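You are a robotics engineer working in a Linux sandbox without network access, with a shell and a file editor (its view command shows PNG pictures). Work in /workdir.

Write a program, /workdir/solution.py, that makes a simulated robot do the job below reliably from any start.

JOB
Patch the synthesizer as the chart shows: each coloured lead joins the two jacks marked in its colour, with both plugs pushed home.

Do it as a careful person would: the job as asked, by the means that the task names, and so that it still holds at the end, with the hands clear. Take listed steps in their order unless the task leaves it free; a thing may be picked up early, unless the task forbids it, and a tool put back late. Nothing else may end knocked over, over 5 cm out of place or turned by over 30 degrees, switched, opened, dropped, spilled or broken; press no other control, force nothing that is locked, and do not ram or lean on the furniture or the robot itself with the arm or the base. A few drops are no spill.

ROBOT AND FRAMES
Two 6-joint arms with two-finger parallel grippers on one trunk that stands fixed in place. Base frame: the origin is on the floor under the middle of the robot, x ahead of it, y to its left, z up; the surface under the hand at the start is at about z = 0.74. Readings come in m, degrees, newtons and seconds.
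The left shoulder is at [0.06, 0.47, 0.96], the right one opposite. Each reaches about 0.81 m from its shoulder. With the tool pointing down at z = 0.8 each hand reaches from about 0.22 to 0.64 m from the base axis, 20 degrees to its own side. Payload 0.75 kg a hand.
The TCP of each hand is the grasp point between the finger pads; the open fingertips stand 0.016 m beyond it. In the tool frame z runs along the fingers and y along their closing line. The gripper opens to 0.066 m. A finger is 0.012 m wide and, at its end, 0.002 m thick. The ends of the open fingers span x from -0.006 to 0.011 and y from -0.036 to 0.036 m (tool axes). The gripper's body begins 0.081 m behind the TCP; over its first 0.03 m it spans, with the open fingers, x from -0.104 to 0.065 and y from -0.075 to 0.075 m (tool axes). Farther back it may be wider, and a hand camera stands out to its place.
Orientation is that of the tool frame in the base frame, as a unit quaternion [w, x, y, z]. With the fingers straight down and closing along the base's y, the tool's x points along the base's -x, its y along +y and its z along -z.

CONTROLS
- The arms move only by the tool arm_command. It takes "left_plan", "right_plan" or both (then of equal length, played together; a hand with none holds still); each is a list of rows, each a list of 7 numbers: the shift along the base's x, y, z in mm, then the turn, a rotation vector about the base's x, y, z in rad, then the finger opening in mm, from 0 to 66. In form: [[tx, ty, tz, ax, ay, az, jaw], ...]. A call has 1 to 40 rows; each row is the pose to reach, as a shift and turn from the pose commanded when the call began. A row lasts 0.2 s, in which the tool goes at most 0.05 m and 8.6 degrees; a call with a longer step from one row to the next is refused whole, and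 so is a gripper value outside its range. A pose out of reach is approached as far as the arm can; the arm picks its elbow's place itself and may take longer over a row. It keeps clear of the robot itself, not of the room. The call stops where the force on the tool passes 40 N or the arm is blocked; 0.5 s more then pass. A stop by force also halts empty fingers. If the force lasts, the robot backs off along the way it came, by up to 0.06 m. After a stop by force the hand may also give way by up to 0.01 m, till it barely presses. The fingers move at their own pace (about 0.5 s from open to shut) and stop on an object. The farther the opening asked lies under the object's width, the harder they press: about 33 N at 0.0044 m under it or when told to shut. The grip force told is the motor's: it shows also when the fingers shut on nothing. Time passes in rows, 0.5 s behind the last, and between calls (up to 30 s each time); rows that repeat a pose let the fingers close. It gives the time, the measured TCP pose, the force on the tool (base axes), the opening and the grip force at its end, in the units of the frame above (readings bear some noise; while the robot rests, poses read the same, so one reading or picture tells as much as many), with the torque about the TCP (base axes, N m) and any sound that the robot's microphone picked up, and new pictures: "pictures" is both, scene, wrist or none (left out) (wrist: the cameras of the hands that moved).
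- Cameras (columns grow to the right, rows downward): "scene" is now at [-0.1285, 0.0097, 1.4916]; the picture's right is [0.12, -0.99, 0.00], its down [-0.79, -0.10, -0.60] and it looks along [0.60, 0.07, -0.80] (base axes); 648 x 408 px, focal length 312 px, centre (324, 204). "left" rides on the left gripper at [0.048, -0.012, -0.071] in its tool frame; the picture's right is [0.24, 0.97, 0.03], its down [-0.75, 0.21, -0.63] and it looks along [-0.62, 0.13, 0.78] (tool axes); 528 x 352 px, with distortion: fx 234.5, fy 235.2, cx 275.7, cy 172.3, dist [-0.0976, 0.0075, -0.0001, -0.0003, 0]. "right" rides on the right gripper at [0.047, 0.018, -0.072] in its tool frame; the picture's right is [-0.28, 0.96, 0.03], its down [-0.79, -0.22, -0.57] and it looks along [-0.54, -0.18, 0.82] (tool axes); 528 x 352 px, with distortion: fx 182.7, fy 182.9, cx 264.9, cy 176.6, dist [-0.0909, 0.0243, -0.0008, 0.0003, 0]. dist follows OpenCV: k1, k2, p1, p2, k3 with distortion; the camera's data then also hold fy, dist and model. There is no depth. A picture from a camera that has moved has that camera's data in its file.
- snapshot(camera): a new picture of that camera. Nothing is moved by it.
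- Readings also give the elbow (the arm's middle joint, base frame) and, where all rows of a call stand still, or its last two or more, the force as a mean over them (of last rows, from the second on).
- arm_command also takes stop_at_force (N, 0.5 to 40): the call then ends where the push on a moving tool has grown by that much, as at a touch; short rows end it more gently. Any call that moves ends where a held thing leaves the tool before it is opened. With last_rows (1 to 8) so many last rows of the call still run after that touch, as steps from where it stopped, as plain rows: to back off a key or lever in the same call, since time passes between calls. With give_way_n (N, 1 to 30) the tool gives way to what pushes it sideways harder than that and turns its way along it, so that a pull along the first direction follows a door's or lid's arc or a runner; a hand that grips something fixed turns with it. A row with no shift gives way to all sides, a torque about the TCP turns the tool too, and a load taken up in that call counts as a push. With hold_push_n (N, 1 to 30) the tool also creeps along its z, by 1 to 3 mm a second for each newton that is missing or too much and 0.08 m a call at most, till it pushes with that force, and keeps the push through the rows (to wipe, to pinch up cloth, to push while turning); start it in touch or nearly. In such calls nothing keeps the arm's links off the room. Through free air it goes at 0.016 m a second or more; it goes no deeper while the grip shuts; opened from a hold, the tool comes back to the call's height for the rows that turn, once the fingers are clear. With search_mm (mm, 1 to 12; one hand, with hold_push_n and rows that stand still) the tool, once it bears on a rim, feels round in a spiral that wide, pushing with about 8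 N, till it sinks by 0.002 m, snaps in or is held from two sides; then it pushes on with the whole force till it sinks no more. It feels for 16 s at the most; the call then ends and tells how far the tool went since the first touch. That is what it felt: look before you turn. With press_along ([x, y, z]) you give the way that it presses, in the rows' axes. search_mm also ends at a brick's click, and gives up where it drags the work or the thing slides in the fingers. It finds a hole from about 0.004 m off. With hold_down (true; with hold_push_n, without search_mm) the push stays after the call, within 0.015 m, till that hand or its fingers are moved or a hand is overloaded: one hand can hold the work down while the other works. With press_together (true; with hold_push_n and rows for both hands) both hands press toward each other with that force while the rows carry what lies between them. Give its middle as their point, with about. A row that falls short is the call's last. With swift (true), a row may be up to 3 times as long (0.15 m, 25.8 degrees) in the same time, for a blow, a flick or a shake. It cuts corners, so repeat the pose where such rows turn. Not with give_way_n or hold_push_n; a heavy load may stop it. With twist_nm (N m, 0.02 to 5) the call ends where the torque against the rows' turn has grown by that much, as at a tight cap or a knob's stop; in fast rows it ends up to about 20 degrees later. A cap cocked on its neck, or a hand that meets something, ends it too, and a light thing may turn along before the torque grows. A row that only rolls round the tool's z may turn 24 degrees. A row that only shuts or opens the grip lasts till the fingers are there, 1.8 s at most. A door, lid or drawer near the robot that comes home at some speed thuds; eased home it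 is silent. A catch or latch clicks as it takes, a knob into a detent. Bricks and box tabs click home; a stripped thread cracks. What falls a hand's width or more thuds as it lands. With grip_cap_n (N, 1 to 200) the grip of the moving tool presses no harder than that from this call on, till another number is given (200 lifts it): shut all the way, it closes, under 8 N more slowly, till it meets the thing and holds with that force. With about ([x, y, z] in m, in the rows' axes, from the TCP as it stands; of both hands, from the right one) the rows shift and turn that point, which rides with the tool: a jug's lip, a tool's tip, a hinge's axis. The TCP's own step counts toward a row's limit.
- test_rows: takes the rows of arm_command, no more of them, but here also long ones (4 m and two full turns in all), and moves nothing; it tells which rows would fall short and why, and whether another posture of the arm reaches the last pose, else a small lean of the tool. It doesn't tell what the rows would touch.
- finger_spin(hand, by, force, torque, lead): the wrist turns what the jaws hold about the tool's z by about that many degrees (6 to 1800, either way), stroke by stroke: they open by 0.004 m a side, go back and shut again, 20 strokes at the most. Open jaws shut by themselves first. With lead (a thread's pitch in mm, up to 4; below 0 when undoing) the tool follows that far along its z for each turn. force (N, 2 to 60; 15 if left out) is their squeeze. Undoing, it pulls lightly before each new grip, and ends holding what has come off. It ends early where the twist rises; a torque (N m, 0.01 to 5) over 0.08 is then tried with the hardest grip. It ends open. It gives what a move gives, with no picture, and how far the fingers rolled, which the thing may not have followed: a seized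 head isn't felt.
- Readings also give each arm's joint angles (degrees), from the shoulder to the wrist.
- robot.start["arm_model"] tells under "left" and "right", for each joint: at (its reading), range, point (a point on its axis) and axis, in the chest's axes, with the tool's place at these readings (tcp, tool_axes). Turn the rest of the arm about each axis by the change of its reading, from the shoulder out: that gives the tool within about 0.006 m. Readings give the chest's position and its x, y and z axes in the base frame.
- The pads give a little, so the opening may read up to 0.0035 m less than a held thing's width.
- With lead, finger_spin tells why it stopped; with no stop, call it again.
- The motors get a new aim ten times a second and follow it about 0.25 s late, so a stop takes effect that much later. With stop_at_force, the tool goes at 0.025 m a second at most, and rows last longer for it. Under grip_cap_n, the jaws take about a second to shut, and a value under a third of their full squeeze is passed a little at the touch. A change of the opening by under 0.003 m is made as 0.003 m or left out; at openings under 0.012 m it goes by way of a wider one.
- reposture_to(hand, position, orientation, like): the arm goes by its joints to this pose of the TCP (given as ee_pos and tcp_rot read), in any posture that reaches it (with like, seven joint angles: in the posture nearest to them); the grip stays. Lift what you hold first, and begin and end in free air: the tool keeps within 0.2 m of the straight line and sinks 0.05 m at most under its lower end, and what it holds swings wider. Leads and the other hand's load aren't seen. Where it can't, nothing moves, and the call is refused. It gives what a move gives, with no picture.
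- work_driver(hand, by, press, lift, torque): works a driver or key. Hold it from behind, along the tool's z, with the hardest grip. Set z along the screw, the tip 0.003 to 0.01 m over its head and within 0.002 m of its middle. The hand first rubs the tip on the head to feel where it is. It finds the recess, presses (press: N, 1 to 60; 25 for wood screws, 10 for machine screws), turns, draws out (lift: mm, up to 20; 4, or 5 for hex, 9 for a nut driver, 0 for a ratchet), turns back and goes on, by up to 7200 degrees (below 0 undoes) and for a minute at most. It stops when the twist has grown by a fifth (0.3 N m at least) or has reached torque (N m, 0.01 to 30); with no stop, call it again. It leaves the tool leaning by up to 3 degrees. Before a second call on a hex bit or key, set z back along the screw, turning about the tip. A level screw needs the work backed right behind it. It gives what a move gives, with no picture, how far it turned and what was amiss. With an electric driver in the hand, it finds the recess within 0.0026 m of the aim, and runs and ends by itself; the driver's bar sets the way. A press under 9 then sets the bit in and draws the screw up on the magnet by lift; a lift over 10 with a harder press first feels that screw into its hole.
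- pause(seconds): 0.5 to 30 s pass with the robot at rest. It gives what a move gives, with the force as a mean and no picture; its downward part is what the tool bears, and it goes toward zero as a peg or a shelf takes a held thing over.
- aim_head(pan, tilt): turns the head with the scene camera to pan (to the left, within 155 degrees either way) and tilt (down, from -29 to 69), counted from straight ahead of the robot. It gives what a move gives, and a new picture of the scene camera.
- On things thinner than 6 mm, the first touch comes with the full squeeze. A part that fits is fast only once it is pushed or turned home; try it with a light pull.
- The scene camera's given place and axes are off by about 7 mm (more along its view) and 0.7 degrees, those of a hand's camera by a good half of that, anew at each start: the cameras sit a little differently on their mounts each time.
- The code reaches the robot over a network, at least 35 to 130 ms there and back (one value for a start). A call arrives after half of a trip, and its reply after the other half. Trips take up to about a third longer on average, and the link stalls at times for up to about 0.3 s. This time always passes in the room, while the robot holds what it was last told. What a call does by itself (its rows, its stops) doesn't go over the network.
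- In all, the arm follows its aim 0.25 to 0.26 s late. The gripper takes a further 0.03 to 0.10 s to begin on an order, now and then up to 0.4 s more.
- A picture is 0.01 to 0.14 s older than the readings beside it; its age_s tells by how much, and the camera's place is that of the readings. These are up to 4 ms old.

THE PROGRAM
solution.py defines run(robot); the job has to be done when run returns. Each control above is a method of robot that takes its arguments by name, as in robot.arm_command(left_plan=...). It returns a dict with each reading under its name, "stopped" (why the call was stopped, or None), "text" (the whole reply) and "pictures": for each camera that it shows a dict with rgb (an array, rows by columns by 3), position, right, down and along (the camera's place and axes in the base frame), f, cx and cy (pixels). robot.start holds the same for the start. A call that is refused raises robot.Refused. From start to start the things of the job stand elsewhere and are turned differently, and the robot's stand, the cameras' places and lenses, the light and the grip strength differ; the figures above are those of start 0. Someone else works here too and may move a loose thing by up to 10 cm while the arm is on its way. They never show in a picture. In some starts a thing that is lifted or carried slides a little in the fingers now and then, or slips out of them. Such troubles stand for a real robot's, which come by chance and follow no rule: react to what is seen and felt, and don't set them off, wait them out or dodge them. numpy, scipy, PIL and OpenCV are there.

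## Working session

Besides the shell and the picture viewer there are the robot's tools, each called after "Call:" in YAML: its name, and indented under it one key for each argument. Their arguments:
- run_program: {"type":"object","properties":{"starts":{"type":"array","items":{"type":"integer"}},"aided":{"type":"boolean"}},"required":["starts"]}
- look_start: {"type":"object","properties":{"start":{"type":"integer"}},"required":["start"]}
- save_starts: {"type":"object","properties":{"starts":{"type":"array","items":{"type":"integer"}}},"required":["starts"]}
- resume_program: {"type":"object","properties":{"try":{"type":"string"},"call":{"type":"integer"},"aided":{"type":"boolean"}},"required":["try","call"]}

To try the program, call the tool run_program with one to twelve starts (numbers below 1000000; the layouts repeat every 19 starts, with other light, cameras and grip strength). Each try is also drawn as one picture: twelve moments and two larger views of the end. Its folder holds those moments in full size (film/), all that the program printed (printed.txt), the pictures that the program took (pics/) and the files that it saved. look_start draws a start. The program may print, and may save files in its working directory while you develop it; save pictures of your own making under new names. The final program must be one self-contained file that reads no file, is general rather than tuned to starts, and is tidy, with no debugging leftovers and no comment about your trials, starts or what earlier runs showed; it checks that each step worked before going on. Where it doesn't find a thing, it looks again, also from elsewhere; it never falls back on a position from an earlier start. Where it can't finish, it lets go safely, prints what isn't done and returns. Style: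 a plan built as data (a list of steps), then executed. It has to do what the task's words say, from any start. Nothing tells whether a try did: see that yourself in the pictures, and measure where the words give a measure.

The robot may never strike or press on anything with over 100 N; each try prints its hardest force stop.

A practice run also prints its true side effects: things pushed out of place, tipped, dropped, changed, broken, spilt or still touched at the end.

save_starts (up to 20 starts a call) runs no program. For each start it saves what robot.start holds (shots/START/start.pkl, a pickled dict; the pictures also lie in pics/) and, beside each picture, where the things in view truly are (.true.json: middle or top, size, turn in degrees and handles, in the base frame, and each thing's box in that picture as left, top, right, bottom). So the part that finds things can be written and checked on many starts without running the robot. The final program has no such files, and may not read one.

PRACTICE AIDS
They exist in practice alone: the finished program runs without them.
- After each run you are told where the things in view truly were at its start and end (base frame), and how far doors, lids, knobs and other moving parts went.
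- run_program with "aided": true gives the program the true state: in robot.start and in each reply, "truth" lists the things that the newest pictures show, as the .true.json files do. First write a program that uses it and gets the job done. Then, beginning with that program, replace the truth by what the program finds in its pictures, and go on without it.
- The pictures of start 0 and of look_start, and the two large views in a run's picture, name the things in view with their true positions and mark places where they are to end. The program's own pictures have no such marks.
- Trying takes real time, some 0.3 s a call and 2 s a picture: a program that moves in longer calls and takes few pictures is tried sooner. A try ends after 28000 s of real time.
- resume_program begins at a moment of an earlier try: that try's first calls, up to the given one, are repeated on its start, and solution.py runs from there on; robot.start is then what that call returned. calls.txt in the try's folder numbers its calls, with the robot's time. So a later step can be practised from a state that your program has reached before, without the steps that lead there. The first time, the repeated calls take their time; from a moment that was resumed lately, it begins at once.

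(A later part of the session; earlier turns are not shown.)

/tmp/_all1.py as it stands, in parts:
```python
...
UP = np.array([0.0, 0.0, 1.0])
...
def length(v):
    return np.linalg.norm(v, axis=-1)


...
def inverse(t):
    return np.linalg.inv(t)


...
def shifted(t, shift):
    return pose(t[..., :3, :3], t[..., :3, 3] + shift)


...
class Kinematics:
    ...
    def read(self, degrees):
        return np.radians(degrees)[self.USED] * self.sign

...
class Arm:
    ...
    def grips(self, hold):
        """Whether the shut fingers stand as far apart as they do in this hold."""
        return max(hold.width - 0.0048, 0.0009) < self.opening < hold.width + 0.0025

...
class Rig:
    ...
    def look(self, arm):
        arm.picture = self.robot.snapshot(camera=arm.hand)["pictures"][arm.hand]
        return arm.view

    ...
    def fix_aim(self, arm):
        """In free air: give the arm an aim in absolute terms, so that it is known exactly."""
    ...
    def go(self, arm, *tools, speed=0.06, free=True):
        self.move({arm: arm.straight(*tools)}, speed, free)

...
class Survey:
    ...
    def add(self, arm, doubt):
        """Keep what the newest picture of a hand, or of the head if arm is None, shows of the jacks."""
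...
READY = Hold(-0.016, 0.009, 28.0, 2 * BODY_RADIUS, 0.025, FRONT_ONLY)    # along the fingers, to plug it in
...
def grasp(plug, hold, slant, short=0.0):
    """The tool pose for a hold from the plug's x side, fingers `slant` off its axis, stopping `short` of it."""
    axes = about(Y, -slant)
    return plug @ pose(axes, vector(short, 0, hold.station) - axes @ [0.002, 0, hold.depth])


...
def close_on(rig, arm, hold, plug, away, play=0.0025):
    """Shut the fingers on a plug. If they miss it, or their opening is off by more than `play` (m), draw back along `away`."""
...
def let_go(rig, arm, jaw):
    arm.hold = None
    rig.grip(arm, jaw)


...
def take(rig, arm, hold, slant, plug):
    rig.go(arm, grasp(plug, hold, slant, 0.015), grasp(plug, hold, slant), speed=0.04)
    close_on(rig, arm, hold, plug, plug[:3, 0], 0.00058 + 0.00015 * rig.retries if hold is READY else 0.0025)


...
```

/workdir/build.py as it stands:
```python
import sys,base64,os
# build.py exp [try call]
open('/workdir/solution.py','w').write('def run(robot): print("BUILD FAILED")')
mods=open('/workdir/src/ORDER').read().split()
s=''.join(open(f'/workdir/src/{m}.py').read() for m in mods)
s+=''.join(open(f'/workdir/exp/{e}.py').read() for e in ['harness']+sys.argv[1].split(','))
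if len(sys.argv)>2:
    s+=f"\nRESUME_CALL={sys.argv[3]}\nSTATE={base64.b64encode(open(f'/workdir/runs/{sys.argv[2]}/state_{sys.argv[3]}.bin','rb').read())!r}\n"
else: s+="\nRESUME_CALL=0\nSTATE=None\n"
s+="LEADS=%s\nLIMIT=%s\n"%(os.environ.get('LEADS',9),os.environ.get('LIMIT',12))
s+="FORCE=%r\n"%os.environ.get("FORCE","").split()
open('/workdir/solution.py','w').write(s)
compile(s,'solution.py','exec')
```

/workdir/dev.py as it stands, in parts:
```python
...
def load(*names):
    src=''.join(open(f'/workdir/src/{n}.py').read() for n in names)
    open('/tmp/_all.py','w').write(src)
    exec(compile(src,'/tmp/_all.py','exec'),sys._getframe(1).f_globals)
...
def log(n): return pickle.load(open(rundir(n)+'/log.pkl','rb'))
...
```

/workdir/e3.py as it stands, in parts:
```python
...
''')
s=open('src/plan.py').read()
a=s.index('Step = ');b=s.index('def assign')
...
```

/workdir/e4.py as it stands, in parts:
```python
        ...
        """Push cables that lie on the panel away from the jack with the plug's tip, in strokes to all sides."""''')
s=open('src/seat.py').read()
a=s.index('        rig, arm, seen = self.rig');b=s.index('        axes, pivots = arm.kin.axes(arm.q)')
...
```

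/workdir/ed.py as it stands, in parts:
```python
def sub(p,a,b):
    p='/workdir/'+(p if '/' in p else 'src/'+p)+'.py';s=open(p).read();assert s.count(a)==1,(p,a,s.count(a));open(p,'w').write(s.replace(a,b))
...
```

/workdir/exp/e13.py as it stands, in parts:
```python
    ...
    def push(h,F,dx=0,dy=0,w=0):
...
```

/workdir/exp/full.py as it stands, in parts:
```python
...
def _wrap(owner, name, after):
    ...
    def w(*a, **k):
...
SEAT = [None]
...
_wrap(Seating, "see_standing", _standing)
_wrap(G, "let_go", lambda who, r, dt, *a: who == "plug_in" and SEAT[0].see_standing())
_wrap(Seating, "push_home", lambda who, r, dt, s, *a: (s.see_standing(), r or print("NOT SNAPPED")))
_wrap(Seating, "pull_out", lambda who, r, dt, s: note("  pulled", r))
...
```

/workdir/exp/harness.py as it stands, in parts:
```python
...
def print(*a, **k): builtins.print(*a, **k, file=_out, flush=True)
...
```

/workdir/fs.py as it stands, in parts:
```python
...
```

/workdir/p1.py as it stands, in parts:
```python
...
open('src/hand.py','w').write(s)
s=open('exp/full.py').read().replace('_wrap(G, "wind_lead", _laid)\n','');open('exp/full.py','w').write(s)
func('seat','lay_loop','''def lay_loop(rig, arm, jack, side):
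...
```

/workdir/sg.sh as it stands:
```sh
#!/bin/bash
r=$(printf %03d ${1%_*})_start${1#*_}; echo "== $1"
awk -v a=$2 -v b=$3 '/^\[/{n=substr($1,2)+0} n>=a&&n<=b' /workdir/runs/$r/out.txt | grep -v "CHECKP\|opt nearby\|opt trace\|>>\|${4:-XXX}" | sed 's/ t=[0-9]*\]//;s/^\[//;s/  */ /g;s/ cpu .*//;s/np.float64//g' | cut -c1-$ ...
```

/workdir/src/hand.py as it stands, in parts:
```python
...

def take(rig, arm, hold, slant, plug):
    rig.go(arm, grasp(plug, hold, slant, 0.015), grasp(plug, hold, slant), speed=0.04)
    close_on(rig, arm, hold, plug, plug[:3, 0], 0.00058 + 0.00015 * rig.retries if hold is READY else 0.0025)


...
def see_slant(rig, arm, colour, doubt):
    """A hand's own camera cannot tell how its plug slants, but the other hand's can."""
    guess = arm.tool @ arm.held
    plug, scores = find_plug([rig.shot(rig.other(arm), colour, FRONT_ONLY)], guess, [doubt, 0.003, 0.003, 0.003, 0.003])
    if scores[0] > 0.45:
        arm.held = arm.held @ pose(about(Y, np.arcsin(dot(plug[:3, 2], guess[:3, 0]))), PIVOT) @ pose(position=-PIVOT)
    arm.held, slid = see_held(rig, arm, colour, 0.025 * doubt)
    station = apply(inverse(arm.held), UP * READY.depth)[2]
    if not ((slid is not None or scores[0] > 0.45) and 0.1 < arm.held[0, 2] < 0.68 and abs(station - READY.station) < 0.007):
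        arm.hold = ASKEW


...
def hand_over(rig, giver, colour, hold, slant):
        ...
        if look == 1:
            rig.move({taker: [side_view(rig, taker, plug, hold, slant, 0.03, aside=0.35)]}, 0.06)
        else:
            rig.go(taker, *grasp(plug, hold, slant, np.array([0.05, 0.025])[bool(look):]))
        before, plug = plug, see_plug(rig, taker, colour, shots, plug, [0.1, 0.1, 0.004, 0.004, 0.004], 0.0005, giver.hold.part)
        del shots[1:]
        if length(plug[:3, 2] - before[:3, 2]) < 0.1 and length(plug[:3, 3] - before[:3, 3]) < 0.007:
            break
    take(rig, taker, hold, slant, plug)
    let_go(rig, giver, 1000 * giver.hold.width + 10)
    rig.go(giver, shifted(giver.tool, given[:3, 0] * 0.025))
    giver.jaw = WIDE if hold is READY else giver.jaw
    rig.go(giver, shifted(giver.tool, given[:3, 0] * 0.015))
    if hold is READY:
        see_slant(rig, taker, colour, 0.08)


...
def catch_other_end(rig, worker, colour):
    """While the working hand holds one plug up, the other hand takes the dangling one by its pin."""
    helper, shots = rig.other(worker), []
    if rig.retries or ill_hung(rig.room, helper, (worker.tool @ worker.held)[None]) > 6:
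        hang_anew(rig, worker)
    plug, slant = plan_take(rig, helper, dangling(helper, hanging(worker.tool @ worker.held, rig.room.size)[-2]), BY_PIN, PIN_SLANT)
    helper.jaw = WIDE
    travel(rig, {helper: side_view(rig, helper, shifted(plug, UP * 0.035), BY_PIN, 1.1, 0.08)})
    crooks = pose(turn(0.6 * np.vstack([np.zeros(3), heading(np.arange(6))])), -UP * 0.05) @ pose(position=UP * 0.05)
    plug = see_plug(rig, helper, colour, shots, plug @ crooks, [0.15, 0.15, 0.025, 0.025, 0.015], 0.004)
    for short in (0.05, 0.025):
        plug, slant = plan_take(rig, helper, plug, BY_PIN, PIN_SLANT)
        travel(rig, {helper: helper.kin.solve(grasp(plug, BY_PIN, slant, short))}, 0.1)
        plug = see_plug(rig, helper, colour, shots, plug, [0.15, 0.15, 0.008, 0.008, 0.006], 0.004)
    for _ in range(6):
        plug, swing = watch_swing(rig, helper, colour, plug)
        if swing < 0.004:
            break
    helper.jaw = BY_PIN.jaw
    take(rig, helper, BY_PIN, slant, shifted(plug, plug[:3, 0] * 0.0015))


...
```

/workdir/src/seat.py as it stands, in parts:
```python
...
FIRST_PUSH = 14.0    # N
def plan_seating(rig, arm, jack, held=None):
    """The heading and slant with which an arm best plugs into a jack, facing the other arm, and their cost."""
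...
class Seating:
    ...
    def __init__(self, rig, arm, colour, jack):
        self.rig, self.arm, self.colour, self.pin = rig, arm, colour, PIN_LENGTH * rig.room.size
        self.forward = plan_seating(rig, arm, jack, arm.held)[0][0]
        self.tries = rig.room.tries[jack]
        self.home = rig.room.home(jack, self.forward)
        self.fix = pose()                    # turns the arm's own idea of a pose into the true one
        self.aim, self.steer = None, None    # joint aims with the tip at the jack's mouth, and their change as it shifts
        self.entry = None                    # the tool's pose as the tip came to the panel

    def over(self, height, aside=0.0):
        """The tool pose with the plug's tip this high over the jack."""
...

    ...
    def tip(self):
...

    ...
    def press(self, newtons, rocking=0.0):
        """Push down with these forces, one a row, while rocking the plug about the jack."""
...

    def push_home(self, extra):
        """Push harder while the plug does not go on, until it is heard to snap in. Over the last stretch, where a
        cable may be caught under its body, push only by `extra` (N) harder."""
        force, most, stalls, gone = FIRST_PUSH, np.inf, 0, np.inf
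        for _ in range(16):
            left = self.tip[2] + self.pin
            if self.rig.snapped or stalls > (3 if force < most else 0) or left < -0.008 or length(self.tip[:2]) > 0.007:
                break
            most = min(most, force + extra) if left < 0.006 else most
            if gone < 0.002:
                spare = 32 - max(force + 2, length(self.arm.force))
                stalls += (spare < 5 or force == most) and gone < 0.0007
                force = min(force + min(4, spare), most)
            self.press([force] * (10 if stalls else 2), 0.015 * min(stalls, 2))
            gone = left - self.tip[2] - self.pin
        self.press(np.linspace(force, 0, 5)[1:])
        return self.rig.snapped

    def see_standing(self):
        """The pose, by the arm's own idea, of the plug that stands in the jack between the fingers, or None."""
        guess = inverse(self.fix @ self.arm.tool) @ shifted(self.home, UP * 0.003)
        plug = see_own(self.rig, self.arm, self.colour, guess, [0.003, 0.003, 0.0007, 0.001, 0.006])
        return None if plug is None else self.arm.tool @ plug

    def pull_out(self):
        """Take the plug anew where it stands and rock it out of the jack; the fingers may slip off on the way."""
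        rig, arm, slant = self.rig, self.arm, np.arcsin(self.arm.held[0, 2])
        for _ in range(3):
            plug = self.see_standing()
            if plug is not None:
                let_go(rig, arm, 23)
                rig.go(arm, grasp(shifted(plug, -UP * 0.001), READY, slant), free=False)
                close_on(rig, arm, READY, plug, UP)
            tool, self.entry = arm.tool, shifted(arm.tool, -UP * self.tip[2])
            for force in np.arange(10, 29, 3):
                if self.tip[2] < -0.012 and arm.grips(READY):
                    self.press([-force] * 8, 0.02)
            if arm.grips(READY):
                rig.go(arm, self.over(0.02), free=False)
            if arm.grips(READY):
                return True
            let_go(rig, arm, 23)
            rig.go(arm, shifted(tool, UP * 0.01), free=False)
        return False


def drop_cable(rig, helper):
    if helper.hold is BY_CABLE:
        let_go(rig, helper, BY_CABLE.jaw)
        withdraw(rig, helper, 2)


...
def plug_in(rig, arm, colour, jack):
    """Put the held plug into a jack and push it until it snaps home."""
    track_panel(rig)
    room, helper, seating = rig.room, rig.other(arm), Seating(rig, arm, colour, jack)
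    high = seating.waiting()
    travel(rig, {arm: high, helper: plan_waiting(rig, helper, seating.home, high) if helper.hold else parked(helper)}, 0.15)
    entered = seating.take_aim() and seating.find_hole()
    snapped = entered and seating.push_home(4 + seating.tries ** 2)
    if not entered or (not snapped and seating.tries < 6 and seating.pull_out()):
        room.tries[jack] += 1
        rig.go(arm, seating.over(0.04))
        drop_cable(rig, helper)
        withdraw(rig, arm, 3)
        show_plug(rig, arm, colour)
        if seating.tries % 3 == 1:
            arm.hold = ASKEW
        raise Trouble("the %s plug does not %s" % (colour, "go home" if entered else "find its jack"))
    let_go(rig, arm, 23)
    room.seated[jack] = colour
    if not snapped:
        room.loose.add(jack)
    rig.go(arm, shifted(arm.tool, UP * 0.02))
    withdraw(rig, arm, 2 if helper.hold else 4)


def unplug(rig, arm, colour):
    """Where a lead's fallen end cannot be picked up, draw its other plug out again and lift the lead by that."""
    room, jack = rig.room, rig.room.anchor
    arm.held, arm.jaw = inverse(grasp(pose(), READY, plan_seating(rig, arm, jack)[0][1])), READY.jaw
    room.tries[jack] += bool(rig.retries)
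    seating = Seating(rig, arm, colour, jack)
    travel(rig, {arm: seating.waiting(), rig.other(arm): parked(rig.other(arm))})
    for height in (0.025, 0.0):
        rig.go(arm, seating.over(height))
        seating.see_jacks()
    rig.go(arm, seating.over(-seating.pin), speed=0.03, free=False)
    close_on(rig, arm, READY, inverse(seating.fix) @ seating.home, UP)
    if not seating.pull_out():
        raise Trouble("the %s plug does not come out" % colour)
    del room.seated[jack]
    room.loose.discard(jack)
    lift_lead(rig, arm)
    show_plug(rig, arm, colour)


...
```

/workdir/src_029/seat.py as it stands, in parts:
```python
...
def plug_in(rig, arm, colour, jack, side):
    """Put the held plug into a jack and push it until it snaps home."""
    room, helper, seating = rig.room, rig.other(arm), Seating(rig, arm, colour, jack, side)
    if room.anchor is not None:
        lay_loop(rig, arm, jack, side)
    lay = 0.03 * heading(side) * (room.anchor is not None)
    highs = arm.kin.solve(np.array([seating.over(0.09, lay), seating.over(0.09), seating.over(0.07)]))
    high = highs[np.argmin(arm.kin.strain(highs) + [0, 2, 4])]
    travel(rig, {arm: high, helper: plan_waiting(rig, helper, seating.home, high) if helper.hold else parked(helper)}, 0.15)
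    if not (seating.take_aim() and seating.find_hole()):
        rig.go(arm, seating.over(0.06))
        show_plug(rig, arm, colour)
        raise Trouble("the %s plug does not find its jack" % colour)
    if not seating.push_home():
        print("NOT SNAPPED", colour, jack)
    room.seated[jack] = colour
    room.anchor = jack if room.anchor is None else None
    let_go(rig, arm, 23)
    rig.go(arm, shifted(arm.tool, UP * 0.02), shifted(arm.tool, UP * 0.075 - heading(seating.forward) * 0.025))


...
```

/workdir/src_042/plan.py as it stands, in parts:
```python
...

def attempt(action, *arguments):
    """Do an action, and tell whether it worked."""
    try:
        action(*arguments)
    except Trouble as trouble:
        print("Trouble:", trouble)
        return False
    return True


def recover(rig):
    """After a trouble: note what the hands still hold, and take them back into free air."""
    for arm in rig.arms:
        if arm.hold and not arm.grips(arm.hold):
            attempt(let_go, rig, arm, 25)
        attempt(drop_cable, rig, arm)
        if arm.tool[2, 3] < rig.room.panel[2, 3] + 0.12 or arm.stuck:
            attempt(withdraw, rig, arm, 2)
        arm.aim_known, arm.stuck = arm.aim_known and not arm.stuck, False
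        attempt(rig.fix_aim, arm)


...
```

```bash
cd /workdir && cat > e1.py <<'E'
from ed import *
s=open('src/seat.py').read()
a=s.index('    def push_home(self, extra):');b=s.index('    def see_standing(self):')
s=s[:a]+'''    def push(self, limit, extra):
        """Push harder, up to `limit` (N), while the plug does not go on, until it is heard to snap in. Over the last
        stretch, where a cable may be caught under its body, push only by `extra` (N) harder."""
        force, most, stalls, gone = FIRST_PUSH, np.inf, 0, np.inf
        for _ in range(16):
            left = self.tip[2] + self.pin
            if self.rig.snapped or stalls > 1 or left < -0.004 or length(self.tip[:2]) > 0.007:
                break
            most = min(most, force + extra) if left < 0.006 else most
            if gone < 0.002:
                spare = limit - max(force + 2, length(self.arm.force))
                stalls += (spare < 4 or force == most) and gone < 0.001
                force = min(force + min(4, spare), most)
            self.press([force] * (10 if stalls else 2), 0.015 * stalls)
            gone = left - self.tip[2] - self.pin
        if self.rig.snapped:
            self.press([max(force, FIRST_PUSH + 3)] * 4)
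        self.press(np.linspace(force, 0, 5)[1:])

'''+s[b:]
a=s.index('    def pull_out(self):');b=s.index('            for force in np.arange(10, 29, 3):')
s=s[:a]+'''    def take_anew(self):
        """Grip the plug afresh where it stands. That eases it if it is jammed, and undoes any slide of the fingers."""
        rig, arm, plug = self.rig, self.arm, self.see_standing()
        let_go(rig, arm, 23)
        plug = inverse(self.fix) @ shifted(self.home, UP * max(self.tip[2] + self.pin, 0.003)) if plug is None else plug
        rig.go(arm, grasp(shifted(plug, -UP * 0.001), READY, self.slant), free=False)
        close_on(rig, arm, READY, plug, UP)
        self.entry = shifted(arm.tool, -UP * self.tip[2])

    def push_home(self):
        for effort in (0, 4, 8):
            self.push(26 + effort, 4 + effort + self.tries ** 2)
            if self.rig.snapped:
                return True
            self.take_anew()
        return False

    def pull_out(self):
        """Rock the plug out of the jack; the fingers may slip off on the way."""
        rig, arm = self.rig, self.arm
        for _ in range(3):
            tool = arm.tool
'''+s[b:]
s=s.replace('''            rig.go(arm, shifted(tool, UP * 0.01), free=False)
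''','''            rig.go(arm, shifted(tool, UP * 0.01), free=False)
            self.take_anew()
''')
s=s.replace('self.forward = plan_seating(rig, arm, jack, arm.held)[0][0]','self.forward, self.slant = plan_seating(rig, arm, jack, arm.held)[0][0], min(np.arcsin(arm.held[0, 2]), 0.46)')
s=s.replace('seating.push_home(4 + seating.tries ** 2)','seating.push_home()')
s=s.replace('''    close_on(rig, arm, READY, inverse(seating.fix) @ seating.home, UP)
''','''    close_on(rig, arm, READY, inverse(seating.fix) @ seating.home, UP)
    seating.take_anew()
''')
open('src/seat.py','w').write(s)
sub('hand','''def take(rig, arm, hold, slant, plug):''','''def take(rig, arm, hold, slant, plug, play):''')
sub('hand','''plug[:3, 0], 0.00058 + 0.00015 * rig.retries if hold is READY else 0.0025)''','''plug[:3, 0], play)''')
sub('hand','''    take(rig, taker, hold, slant, plug)''','''    take(rig, taker, hold, slant, plug, 0.00058 + 0.00015 * rig.retries if hold is READY else 0.0025)''')
sub('hand','''shifted(plug, plug[:3, 0] * 0.0015))''','''shifted(plug, plug[:3, 0] * 0.0015), 0.004)''')
s=open('exp/full.py').read()
s=s.replace('(s.see_standing(), r or print("NOT SNAPPED"))','r or print("NOT SNAPPED")').replace('_wrap(G, "let_go", lambda who, r, dt, *a: who == "plug_in" and SEAT[0].see_standing())','_wrap(G, "let_go", lambda who, r, dt, rig, arm, *a: who == "plug_in" and rig.look(arm))')
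open('exp/full.py','w').write(s)
E
python e1.py; for f in runs/043_*/out.txt; do echo -n "${f:14:2}: "; awk '/\] [A-Z_]+( |$)/{a=$3} /grip . 0 /{if(a~/CATCH|HANG/) printf "%s ",$6}' $f; echo; done; LEADS=1 LIMIT=3 python build.py full 043_start82 312
```

```text
76: 4.6 2.6 4.6 4.6 4.5 2.9 2.7 2.2 2.9 
78: 5.3 5.3 3.4 3.1 5.3 5.3 5.3 5.3 5.3 
80: 5.5 5.5 5.5 5.5 5.5 5.5 
81: 4.5 4.5 4.2 4.5 4.5 2.6 4.5 4.2 4.5 
82: 5.0 5.0 
83: 5.1 5.1 5.1 4.7 5.1 5.1 5.1 5.1 4.7 
85: 4.7 4.7 4.7 4.7 4.7 4.7 4.7 4.7 4.7 
87: 5.2 3.1 5.2 5.2 5.2 3.4 5.2 5.2 5.2 
89: 
90: 4.7 4.7 4.7 4.7 4.7 2.5 4.7 4.7 4.7 
92: 4.9 4.9 4.9 2.9 4.7 4.7 2.9 2.9 2.9 
94: 4.7 4.7 4.7 4.7 4.7 4.7 4.7 4.4 2.7 
```

Call:
resume_program:
  try: "043_start82"
  call: 312

```text
start 82: the program ran to its end; ended at 562 s after 61 calls; force stops 0; side effects: none; picture: runs/044_start82/film.png
truly, at the start (base frame, m): red patch lead middle [0.449, -0.342, 0.739]; red plug middle [0.407, -0.229, 0.743], turned -174.0 degrees; red plug middle [0.477, -0.231, 0.743], turned 176.0 degrees; orange patch lead middle [0.453, 0.454, 0.741]; orange plug middle [0.403, 0.357, 0.743], turned 168.0 degrees; orange plug middle [0.442, 0.334, 0.743], turned 169.0 degrees; yellow patch lead middle [0.348, 0.415, 0.742]; yellow plug middle [0.292, 0.299, 0.744], turned -161.0 degrees; yellow plug middle [0.316, 0.346, 0.743], turned 114.0 degrees; green patch lead middle [0.572, 0.447, 0.739]; green plug middle [0.536, 0.345, 0.743], turned 6.0 degrees; green plug middle [0.585, 0.326, 0.743], turned 173.0 degrees; teal patch lead middle [0.658, 0.366, 0.739]; teal plug middle [0.664, 0.248, 0.743], turned 19.0 degrees; teal plug middle [0.731, 0.275, 0.743], turned -167.0 degrees; blue patch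 lead middle [0.663, -0.227, 0.739]
truly, at the end (base frame, m): red patch lead middle [0.449, -0.342, 0.739]; red plug middle [0.407, -0.229, 0.743], turned -174.0 degrees; red plug middle [0.477, -0.231, 0.743], turned 176.0 degrees; orange patch lead middle [0.454, 0.454, 0.739]; orange plug middle [0.404, 0.356, 0.744], turned 153.0 degrees; orange plug middle [0.443, 0.334, 0.744], turned -1.0 degrees; yellow patch lead middle [0.348, 0.415, 0.742]; yellow plug middle [0.292, 0.299, 0.744], turned -161.0 degrees; yellow plug middle [0.316, 0.346, 0.743], turned 114.0 degrees; green patch lead middle [0.572, 0.447, 0.739]; green plug middle [0.536, 0.345, 0.743], turned 6.0 degrees; green plug middle [0.585, 0.326, 0.743], turned 173.0 degrees; teal patch lead middle [0.658, 0.366, 0.739]; teal plug middle [0.664, 0.248, 0.743], turned 19.0 degrees; teal plug middle [0.731, 0.275, 0.743], turned -167.0 degrees; blue patch lead middle [0.663, -0.227, 0.739]
```

```bash
cd /workdir; python sm.py 44; W=110 ./sg.sh 44_82 306 446 "opt \|fit \|@ dry\|rings\|@ deep\|mv follow\|mv withd" | sed 's/\(\.[0-9]\)[0-9]*/\1/g' | head -60
```

```text
start82 
  pink: Ir312.. L361 <SEATED 4>
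== 44_82
312 PLUG_IN right pink 6
315 mv take_aim r 486 -78 896 e 0.6 0.7 1.7 F 1 2 3 o 13.2
316 held firm 7.4 0.3 24.9 lat -0.4 slid 0.2 0.7
318 mv stir r 485 -78 864 e 0.1 -0.4 -2.7 F 11 8 -2 o 13.2
319 mv stir r 485 -78 862 e -0.1 -0.3 -0.7 F 3 3 0 o 13.2
320 aim held 7.4 0.3 24.9 phi 22.5 fix 0.7 -0.2 0.1 tip 0.0 -0.1 7.3
325 @ dip 0.9 -0.3 3.1 F 3 1 4
326 @ press 6.0 () -0.9 -0.8 0.6 lean 0.4 -0.4 F 1 -0 4
327 @ press 9.0 () -1.5 -0.4 -6.9 lean -0.0 -0.3 F 3 2 3
328 @ press 14.0 () -1.4 -0.9 -16.4 lean 0.3 -0.5 F 5 4 14
329 @ press 14.0 (0.0,) 0.3 -1.2 -18.2 lean 0.7 -0.6 F 3 2 20
330 @ press 18.0 (0.0,) 0.5 -1.2 -18.7 lean 0.8 -0.5 F -5 -4 25
331 @ press 18.1 ((0.0),) 0.8 -1.0 -19.4 lean 0.7 -0.3 F -5 -6 24
332 @ press 18.2 ((0.0),) 0.9 -1.0 -20.7 lean 0.8 -0.5 F -8 -8 21
333 @ press 0.0 () 0.8 -0.6 -20.4 lean 0.6 -0.4 F 3 2 2
334 @ standing 0.2 0.1 11.3 0.6
335 grip r 23 23.0 F 4 3 2
336 mv take_anew r 485 -76 835 e 0.7 0.2 1.6 F -8 -8 2 o 23.2
337 grip r 0 13.2 F -8 -8 1
337 closed held 9.0 0.0 24.1 phi 22.5
338 @ press 14.0 (0.0,) 0.5 -1.0 -19.7 lean 0.1 -0.1 F 1 -1 21
339 @ press 18.0 (0.0,) 0.3 -1.0 -20.0 lean 0.1 -0.1 F -4 -4 23
340 @ press 22.0 (0.0,) -0.2 -1.1 -22.8 lean -0.1 -0.1 F -0 0 25
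341 @ press 22.0 (0.0,) -0.2 -1.0 -23.6 lean -0.1 -0.1 F -6 -4 28
342 @ press 22.9 ((0.0),) 0.1 -1.1 -24.4 lean -0.0 -0.3 F -8 -9 28
343 @ press 22.1 ((0.0),) 0.3 -1.3 -26.0 lean -0.0 -0.4 F -6 -6 25
344 @ press 0.0 () 0.1 -0.6 -25.6 lean -0.1 -0.1 F -1 -0 1
345 @ standing 0.2 0.1 7.5 0.5
346 grip r 23 23.0 F 1 2 -1
347 mv take_anew r 483 -74 832 e -1.1 2.8 2.0 F 9 9 -1 o 23.0
348 grip r 0 13.2 F 7 7 0
348 closed held 9.0 0.0 24.4 phi 22.9
349 @ press 14.0 (0.0,) 0.7 -1.0 -23.5 lean 0.1 -0.2 F -6 -5 20
350 @ press 18.0 (0.0,) 1.3 -1.2 -24.7 lean 0.2 -0.4 F -4 -5 22
351 @ press 22.0 (0.0,) 1.1 -1.3 -26.2 lean 0.1 -0.3 F -0 2 25
352 @ press 26.0 (0.0,) 0.8 -1.3 -28.3 lean 0.0 -0.3 F -0 1 29
353 @ press 26.0 (0.0,) 1.4 -1.5 -28.8 lean 0.1 -0.5 F 3 2 31
354 @ press 28.7 ((0.0),) SNAP 1.1 -1.4 -31.6 lean 0.1 -0.7 F -6 -4 29
355 @ press 28.7 () SNAP 1.2 -1.5 -31.7 lean 0.2 -0.6 F 4 5 34
356 @ press 0.0 () SNAP 1.1 -0.7 -31.3 lean 0.1 -0.3 F 5 4 1
357 grip r 23 23.0 F -2 2 1
359 mv plug_in r 482 -72 842 e -0.7 -0.1 -3.9 F -1 -0 -6 o 23.2
361 LAY_CABLE left
366 grip l 36.0 36.0 F -5 8 1
SEATED 4 
```

```bash
cd /workdir && python vw.py 3 1 44_82:320,334,358; python - <<'E'
import pickle,numpy as np
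np.set_printoptions(precision=2,suppress=True)
from scipy.spatial.transform import Rotation as R
for run,h,a,b in (('044_start82','right',325,357),('043_start82','right',278,292)):
  L=pickle.load(open('/workdir/runs/%s/log.pkl'%run,'rb'))
  for n,name,kw,e in L:
    if a<=n<=b and h+'_force' in e:
        A=R.from_quat(np.roll(e[h+'_tcp_rot'],-1)).as_matrix()
        print(n,np.array(e[h+'_force'])@A,np.array(e[h+'_moment'])@A,e[h+'_opening'],e['left_force'])
E
```

```text
325 [-4.28 -1.61 -2.04] [-0.01  0.12  0.04] 0.0132 [7.2, -8.0, -0.4]
326 [-1.5  -0.49 -3.32] [ 0.04 -0.12 -0.04] 0.0132 [8.1, -7.9, 0.1]
327 [-4.22 -0.71 -1.28] [ 0.01  0.07 -0.03] 0.0132 [7.8, -7.9, -0.5]
328 [-11.77  -0.62 -10.3 ] [ 0.02  0.28 -0.02] 0.0132 [8.1, -8.1, -0.2]
329 [-11.46  -0.02 -17.26] [ 0.08  0.36 -0.09] 0.0132 [7.9, -8.2, 0.8]
330 [ -4.26   2.86 -25.36] [ 0.07  0.34 -0.14] 0.0132 [8.0, -8.6, 0.3]
331 [ -2.29   2.13 -25.73] [ 0.02  0.18 -0.25] 0.0132 [7.6, -8.4, 1.0]
332 [  1.     2.88 -23.57] [ 0.16 -0.04 -0.19] 0.0132 [6.6, -8.7, -0.6]
333 [-3.73 -1.18 -1.16] [ 0.16  0.31 -0.16] 0.0132 [8.1, -8.6, -0.6]
335 [-4.88 -1.35  0.49] [ 0.07  0.17 -0.13] 0.023 [8.0, -8.2, 0.2]
336 [ 9.31  1.66 -5.96] [ 0.02 -0.05 -0.07] 0.0232 [7.7, -8.2, 0.2]
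337 [ 9.8   1.92 -5.1 ] [-0.02 -0.08 -0.04] 0.0132 [7.3, -8.4, 0.2]
338 [ -8.2    0.17 -19.26] [ 0.03 -0.1  -0.13] 0.0132 [8.0, -8.7, -0.2]
339 [ -3.53   2.41 -23.87] [-0.03 -0.01  0.01] 0.0132 [6.8, -8.6, 0.0]
340 [ -9.85   2.   -22.79] [ 0.19  0.34 -0.1 ] 0.0132 [8.3, -8.4, 0.0]
341 [ -4.78   3.44 -28.48] [ 0.18  0.48 -0.07] 0.0132 [6.8, -8.5, 0.3]
342 [  0.07   3.29 -30.62] [ 0.17  0.18 -0.28] 0.0132 [7.7, -8.9, 0.1]
343 [ -2.21   2.18 -26.44] [ 0.18  0.1  -0.27] 0.0132 [8.2, -8.8, -0.4]
344 [ 0.26  0.72 -0.94] [ 0.32  0.3  -0.21] 0.0132 [7.9, -8.3, -0.2]
346 [-1.68  0.09  1.74] [ 0.15  0.08 -0.17] 0.023 [8.2, -8.3, -0.1]
347 [-11.03  -2.14   5.75] [-0.01  0.15 -0.09] 0.023 [9.1, -8.4, -0.4]
348 [-9.09 -1.53  3.81] [-0.03  0.37 -0.08] 0.0132 [8.8, -8.8, -0.1]
349 [ -1.6    3.24 -21.33] [ 0.11  0.12 -0.04] 0.0132 [8.3, -8.2, 0.4]
350 [ -3.2    1.39 -22.18] [ 0.02  0.27 -0.19] 0.0132 [7.4, -8.7, 0.6]
351 [-11.55   2.74 -21.99] [ 0.24  0.2  -0.24] 0.0132 [8.4, -8.0, -0.8]
352 [-12.06   2.06 -25.86] [ 0.15  0.55 -0.3 ] 0.0132 [8.4, -8.9, 0.6]
353 [-16.     0.62 -26.83] [ 0.17  0.57 -0.25] 0.0132 [7.8, -8.0, -0.2]
354 [ -5.31   3.7  -29.64] [ 0.49  0.15 -0.31] 0.0132 [7.5, -7.8, 0.6]
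355 [-20.05   0.95 -28.72] [ 0.44  0.7  -0.4 ] 0.0132 [8.5, -9.0, -0.8]
356 [-6.33 -1.08  1.53] [ 0.43  0.66 -0.32] 0.0132 [8.1, -7.0, 0.2]
357 [-0.89  2.51 -0.85] [ 0.3   0.12 -0.08] 0.023 [8.8, -8.8, 0.0]
278 [-2.43  0.36 -1.87] [-0.    0.16  0.08] 0.013 [1.3, -8.4, -2.3]
279 [-0.77 -1.   -1.84] [0.05 0.13 0.03] 0.013 [2.6, -6.9, -1.6]
280 [-0.43 -1.53 -2.91] [0.06 0.1  0.07] 0.013 [2.7, -6.7, -3.0]
281 [-2.86  0.29 -2.  ] [ 0.    0.14 -0.03] 0.013 [2.7, -8.3, -2.0]
282 [-0.95  0.34 -2.95] [ 0.03 -0.03  0.04] 0.013 [2.0, -6.4, -2.4]
283 [-1.97  1.07 -4.52] [ 0.06 -0.01 -0.04] 0.013 [2.4, -7.3, -2.5]
284 [-11.78   4.38 -10.39] [ 0.14  0.12 -0.07] 0.013 [1.2, -7.7, -1.7]
285 [ -3.33   0.24 -15.25] [ 0.15  0.05 -0.12] 0.013 [2.6, -7.5, -3.3]
286 [ -5.6   -0.26 -14.33] [ 0.02 -0.2  -0.09] 0.013 [2.3, -6.8, -2.6]
287 [ 6.52 -3.26 -8.17] [ 0.3   0.31 -0.03] 0.013 [1.6, -8.3, -1.8]
289 [ 6.6  -3.46 -6.26] [0.11 0.11 0.02] 0.0186 [2.7, -7.8, -2.1]
291 [2.69 0.14 4.97] [-0.04 -0.06  0.05] 0.0224 [2.9, -7.4, -2.6]
292 [-6.41  2.84  5.84] [ 0.01 -0.09 -0.  ] 0.023 [3.0, -7.3, -1.7]
```

View /workdir/v/a.png

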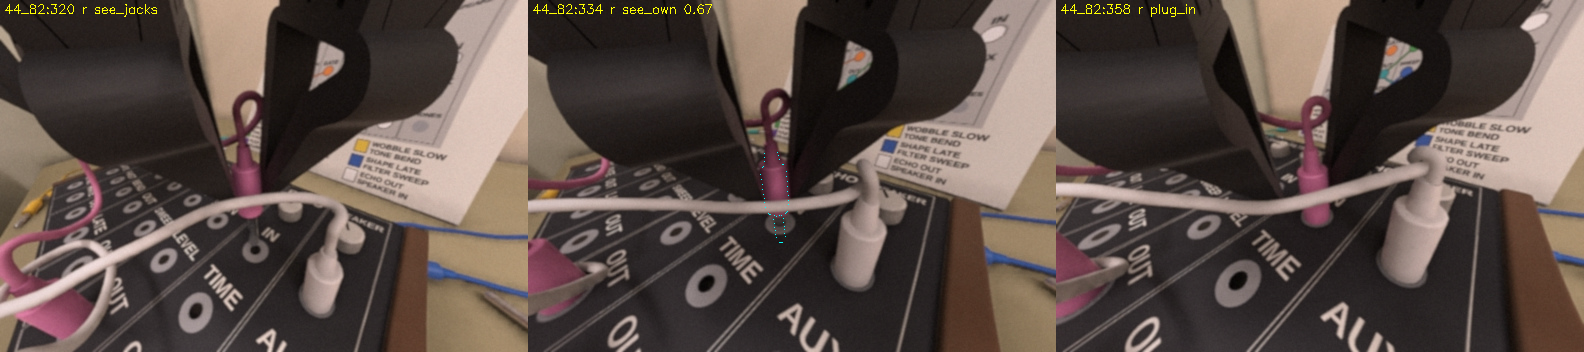

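```bash
cd /workdir && W=130 ./sg.sh 43_82 432 466 "opt \|fit \|rings" | sed 's/\(\.[0-9]\)[0-9]*/\1/g'; python fs.py 43_82:434 43_82:436 43_82:440 | grep -v "^ \[\|^\[\["; python vw.py 3 1 43_82:422,448,453,456,470,474
```

```text
== 43_82
432 @ press -25 (0.0,) 4.3 -0.8 -9.0 lean 0.6 -0.2 F -2 -2 -18
433 mv pull_out r 483 -78 845 e -2.0 -1.4 -28.0 F 13 13 -24 o 13.2
433 pulled True
Trouble: a move was stopped: stopped in row 7 (right hand): the force on the tool passed its limit at 40 N (the readings are from 
434 RECOVER
435 grip l 36.0 35.8 F 0 0 1
436 mv withdraw l 433 23 939 e -1.2 -1.0 4.1 F 5 -3 -4 o 35.8
437 mv withdraw l 436 33 965 e -2.1 0.0 0.8 F 3 -2 -5 o 35.8
Trouble: a move was stopped: stopped in row 4 (right hand): the force on the tool passed its limit at 40 N (the readings are from 
439 TAKE_CABLE right pink
Trouble: a move was stopped: stopped in row 7 (right hand): the force on the tool passed its limit at 40 N (the readings are from 
440 RECOVER
441 mv withdraw l 399 42 928 e 3.2 -4.1 15.0 F 0 -1 -4 o 65.8
442 mv withdraw l 408 43 971 e 4.6 -3.9 15.8 F -1 -0 -5 o 65.8
444 mv withdraw r 472 -82 887 e 2.3 5.4 8.8 F -7 -6 -2 o 12.8
445 mv withdraw r 484 -65 924 e 2.6 5.9 12.9 F -10 -8 -2 o 12.8
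446 TAKE_CABLE right pink
447 mv follow r 391 -170 1031 e -0.9 0.8 -0.0 F 8 5 0 o 12.8 l 352 -36 998 e -0.9 0.3 -0.2 F 4 -10 -1 o 65.8
448 trace 0.9 25.8 18.4 10.9
449 mv follow l 399 -34 998 e -1.7 -0.1 0.5 F -8 6 -1 o 65.8
450 trace 0.8 -19.8 15.4 5.5
451 mv take_cable l 399 -59 976 e -1.1 0.0 0.6 F -7 8 -2 o 35.8
452 grip l 0 1.6 F -2 3 -0
452 closed held 3.0 -0.0 5.4 phi 77.9
452 PLUG_IN right pink 6
454 mv follow r 460 -90 944 e -0.5 0.3 0.5 F 2 1 2 o 12.8 l 413 8 909 e 0.1 0.3 0.3 F 8 -8 0 o 1.6
455 mv take_aim r 460 -89 894 e -1.0 1.2 0.7 F 1 1 3 o 12.8
456 held firm 14.6 1.6 22.8 lat -0.4 slid 3.1 0.7
456 aim held 11.8 0.0 21.6 phi 30.4 fix 0.0 0.0 0.0 tip 0.5 1.6 40.7
457 mv plug_in r 461 -91 893 e 0.6 -0.5 -0.5 F 5 4 1 o 12.8
458 grip l 36.0 35.6 F 8 -9 -2
459 mv withdraw l 409 18 934 e -1.2 0.3 -0.6 F 8 -8 -2 o 35.6
460 mv withdraw l 407 27 960 e 0.2 0.1 -0.0 F 1 -2 -5 o 35.6
461 mv withdraw r 457 -98 918 e -1.0 0.3 -1.8 F 7 6 -3 o 12.8
462 mv withdraw r 453 -105 945 e -0.8 0.5 0.1 F -1 1 -5 o 12.8
463 mv withdraw r 449 -112 971 e 0.3 0.3 -0.8 F 0 0 -6 o 12.8
463 SHOW_PLUG right pink
464 mv follow r 285 37 990 e -1.5 -0.4 0.6 F -1 -10 -1 o 12.8 l 319 91 977 e -2.1 -0.0 1.2 F 6 -2 -1 o 65.6
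466 held see_slant 10.5 1.0 29.5 lat -1.5 slid 3.9 0.8
466 slant held 10.5 1.0 29.5 phi 9.6 0.8
Trouble: the pink plug does not find its jack
466 RECOVER
466 TAKE_CABLE right pink
43_82:434 stopped in row 7 (right hand): the force asured one F [3.2, 1.7, -1.0] [-0.08, 0.06, -0.13]
 before [37.1, 36.7, 0.0, 82.0, 26.4, 38.2, -42.3] [0.4852, -0.0792, 0.8484] 
 after [37.2, 36.7, 0.0, 80.9, 24.3, 41.7, -40.2] [0.4801, -0.0819, 0.8502] elbow [0.2411, -0.333, 1.1651] None
43_82:436 stopped in row 4 (right hand): the force asured one F [2.3, 1.6, -2.4] [-0.08, 0.03, -0.11]
 before [37.2, 36.7, 0.0, 80.9, 24.3, 41.6, -40.2] [0.4803, -0.0818, 0.8502] 
 after [37.3, 36.5, 0.0, 81.1, 24.1, 41.4, -39.8] [0.4799, -0.0823, 0.8504] elbow [0.2401, -0.333, 1.1663] None
43_82:440 stopped in row 7 (right hand): the force asured one F [-1.3, -1.2, -0.1] [-0.07, 0.1, 0.09]
 before [37.3, 36.5, 0.0, 81.1, 24.1, 41.4, -39.9] [0.4799, -0.0823, 0.8504] 
 after [35.9, 34.1, 0.0, 83.2, 26.2, 47.3, -45.0] [0.462, -0.0982, 0.8578] elbow [0.236, -0.342, 1.1751] None
```

View /workdir/v/a.png

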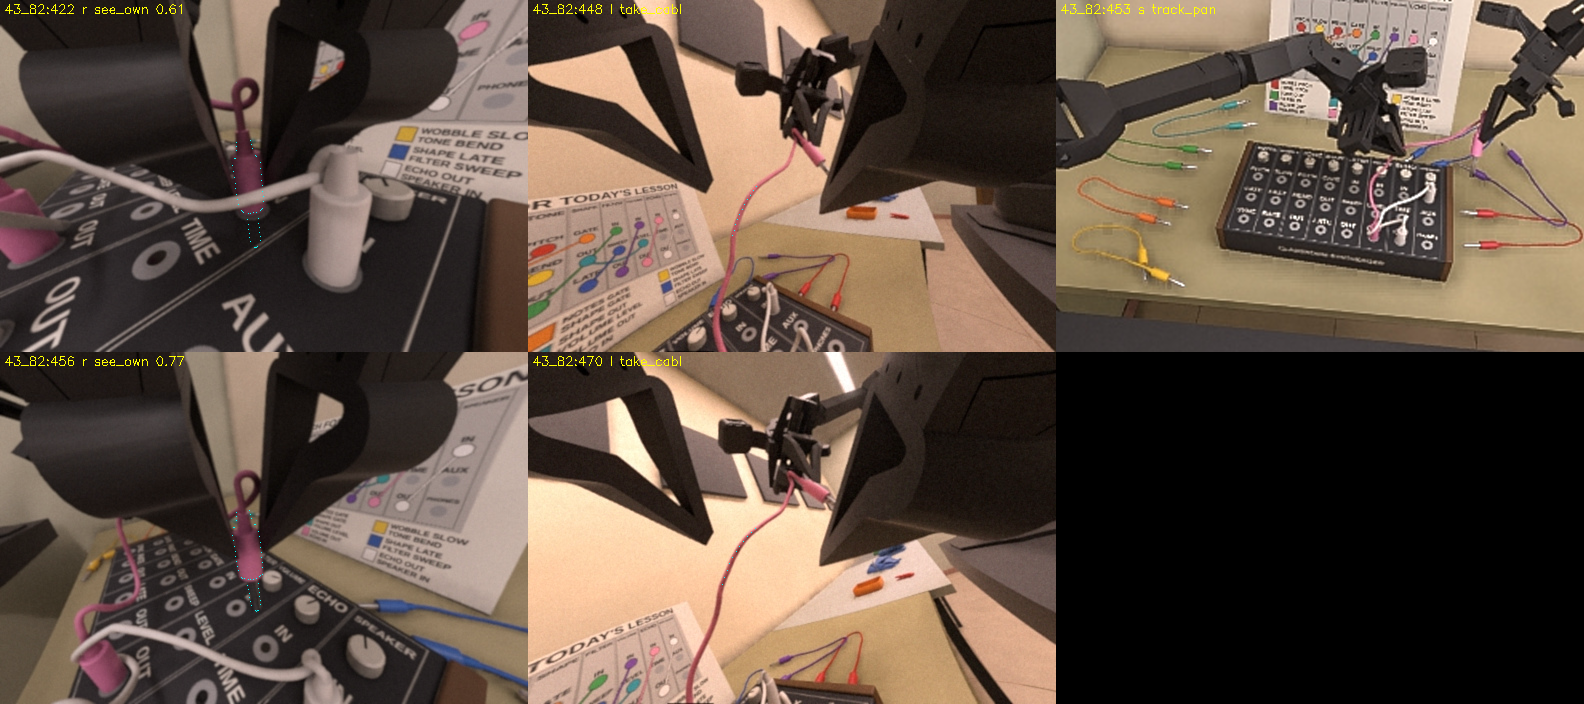

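```bash
cd /workdir && cat > e1.py <<'E'
from ed import *
s=open('src/seat.py').read()
a=s.index('    def push_home(self):');b=s.index('def drop_cable(')
s=s[:a]+'''    def push_home(self):
        """Push with one fresh grip after another for as long as the plug gets deeper; tell whether it has snapped in."""
        heights = [np.inf] * 2
        for effort in range(0, 28, 4):
            attempt(self.push, min(26 + effort, 32), 4 + effort + self.tries ** 2)
            if self.rig.snapped:
                return True
            self.take_anew()
            heights.append(self.tip[2])
            if heights[-1] > heights[-3] - 0.001:
                break
        return False

    def pull_out(self):
        """Rock the plug out of the jack; the fingers may slip off on the way."""
        rig, arm = self.rig, self.arm
        for _ in range(3):
            tool = arm.tool
            for force in np.arange(10, 26, 3):
                if self.tip[2] < -0.012 and arm.grips(READY):
                    self.press([-force] * 12, 0.025)
            if self.tip[2] > -0.012 and arm.grips(READY):
                rig.go(arm, self.over(0.014), free=False)
            if not arm.grips(READY):
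                let_go(rig, arm, 23)
            elif self.tip[2] > 0.002:
                return True
            rig.go(arm, shifted(tool, UP * 0.006), free=False)
            self.take_anew()
        return False


'''+s[b:]
open('src/seat.py','w').write(s)
sub('seat','''        let_go(rig, arm, 23)
        plug = inverse''','''        let_go(rig, arm, 23)
        rig.fix_aim(arm)
        plug = inverse''')
sub('seat','self.press([max(force, FIRST_PUSH + 3)] * 4)','self.press([np.clip(force, FIRST_PUSH + 3, 25)] * (4 if force < 20 else 12), 0.02 * (force > 20))')
sub('seat','''    let_go(rig, arm, 23)
    room.seated[jack] = colour
    if not snapped:
        room.loose.add(jack)
''','''    if not (snapped or seating.push_home()):
        room.loose.add(jack)
    room.seated[jack] = colour
    let_go(rig, arm, 23)
    rig.fix_aim(arm)
''')
sub('hand','0.1 < arm.held[0, 2] < 0.68','0.21 < arm.held[0, 2] < 0.56')
s=open('src/plan.py').read()
a=s.index('def attempt(');b=s.index('def recover(')
att=s[a:b];open('src/plan.py','w').write(s[:a]+s[b:])
print(att)
E
python e1.py; sed -n 1,40p src/kin.py; W=110 ./sg.sh 43_81 1148 1252 "opt \|fit \|@ dry\|rings\|@ deep\|mv \|press 6\|press 9" | sed 's/lean [-0-9.]* [-0-9.]*//;s/\(\.[0-9]\)[0-9]*/\1/g'; python vw.py 3 1 43_81:1156,1191-1205
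```

```text
def attempt(action, *arguments):
    """Do an action, and tell whether it worked."""
    try:
        action(*arguments)
    except Trouble as trouble:
        print("Trouble:", trouble)
        return False
    return True



"""Patch the synthesizer as its chart shows, with one hand that plugs in and one that hands it the plugs."""
from collections import Counter, namedtuple

import cv2
import numpy as np
from scipy.ndimage import maximum_filter
from scipy.optimize import linear_sum_assignment
from scipy.spatial.transform import Rotation

# ---------------------------------------------------------------------------------------------- geometry

UP = np.array([0.0, 0.0, 1.0])
LEVEL = np.array([1.0, 1.0, 0.0])
X, Y, Z = 0, 1, 2
DICE = np.random.default_rng(0)


class Trouble(Exception):
    """A step did not work."""


def length(v):
    return np.linalg.norm(v, axis=-1)


def unit(v):
    return np.asarray(v, float) / (length(v)[..., None] + 1e-12)


def dot(a, b):
    return np.sum(a * b, axis=-1)


def vector(x, y, z):
    return np.stack(np.broadcast_arrays(x, y, z), -1).astype(float)


def heading(angle):
    return vector(np.cos(angle), np.sin(angle), 0)

== 43_81
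1148 grip r 0 2.7 F -8 -12 -0
1148 closed held 3.8 -0.0 5.7 phi 76.9
1148 PLUG_IN left yellow 1
1152 held firm 8.1 -0.5 23.8 lat 0.2 slid 0.1 0.9
1172 @ brushed 14.0 1.5
1174 held firm 9.4 -0.6 23.0 lat 1.3 slid 0.9 0.8
1190 @ brushed 23.0 1.5
1192 held firm 9.4 -0.5 23.0 lat 1.5 slid 0.8 0.8
1192 aim held 8.1 -0.5 23.8 phi 23.3 fix 2.5 -1.4 1.1 tip -3.5 -1.5 5.6
1197 @ dip 1.3 -0.3 0.6 F -0 3 7
1201 @ press 12.0 () 1.2 -0.3 0.5  F -2 3 10
1202 held firm 9.4 -0.7 22.9 lat 1.4 slid 0.8 0.8
1204 @ dip 1.0 0.0 0.0 F 1 0 4
1208 @ press 12.0 () 0.8 0.1 -0.2  F 0 -2 11
1209 held firm 9.1 -0.3 24.0 lat 1.7 slid 0.8 0.8
1211 @ dip 4.1 0.4 -0.2 F -0 0 7
1215 @ press 12.0 () 4.2 0.5 -0.4  F -0 1 11
1216 held firm 8.7 -0.2 25.6 lat 1.6 slid 1.0 0.9
1222 @ dip -1.2 0.9 -0.3 F -2 2 7
1226 @ press 12.0 () -0.5 0.9 -0.6  F 3 -2 12
1227 held firm 9.3 -0.4 23.5 lat 1.3 slid 0.7 0.9
1229 @ dip 0.9 2.1 -0.6 F -0 0 7
1233 @ press 12.0 () 0.8 2.2 -0.6  F 2 -1 10
1234 held firm 8.7 -0.1 25.6 lat 1.7 slid 1.0 0.9
1240 @ dip 1.9 0.2 -0.1 F 2 -0 2
1244 @ press 12.0 () 2.3 0.2 -0.6  F -3 1 10
1245 held firm 8.6 -0.2 25.7 lat 1.7 slid 1.0 0.8
1247 grip r 36.0 35.7 F 1 1 1
1252 SHOW_PLUG left yellow
```

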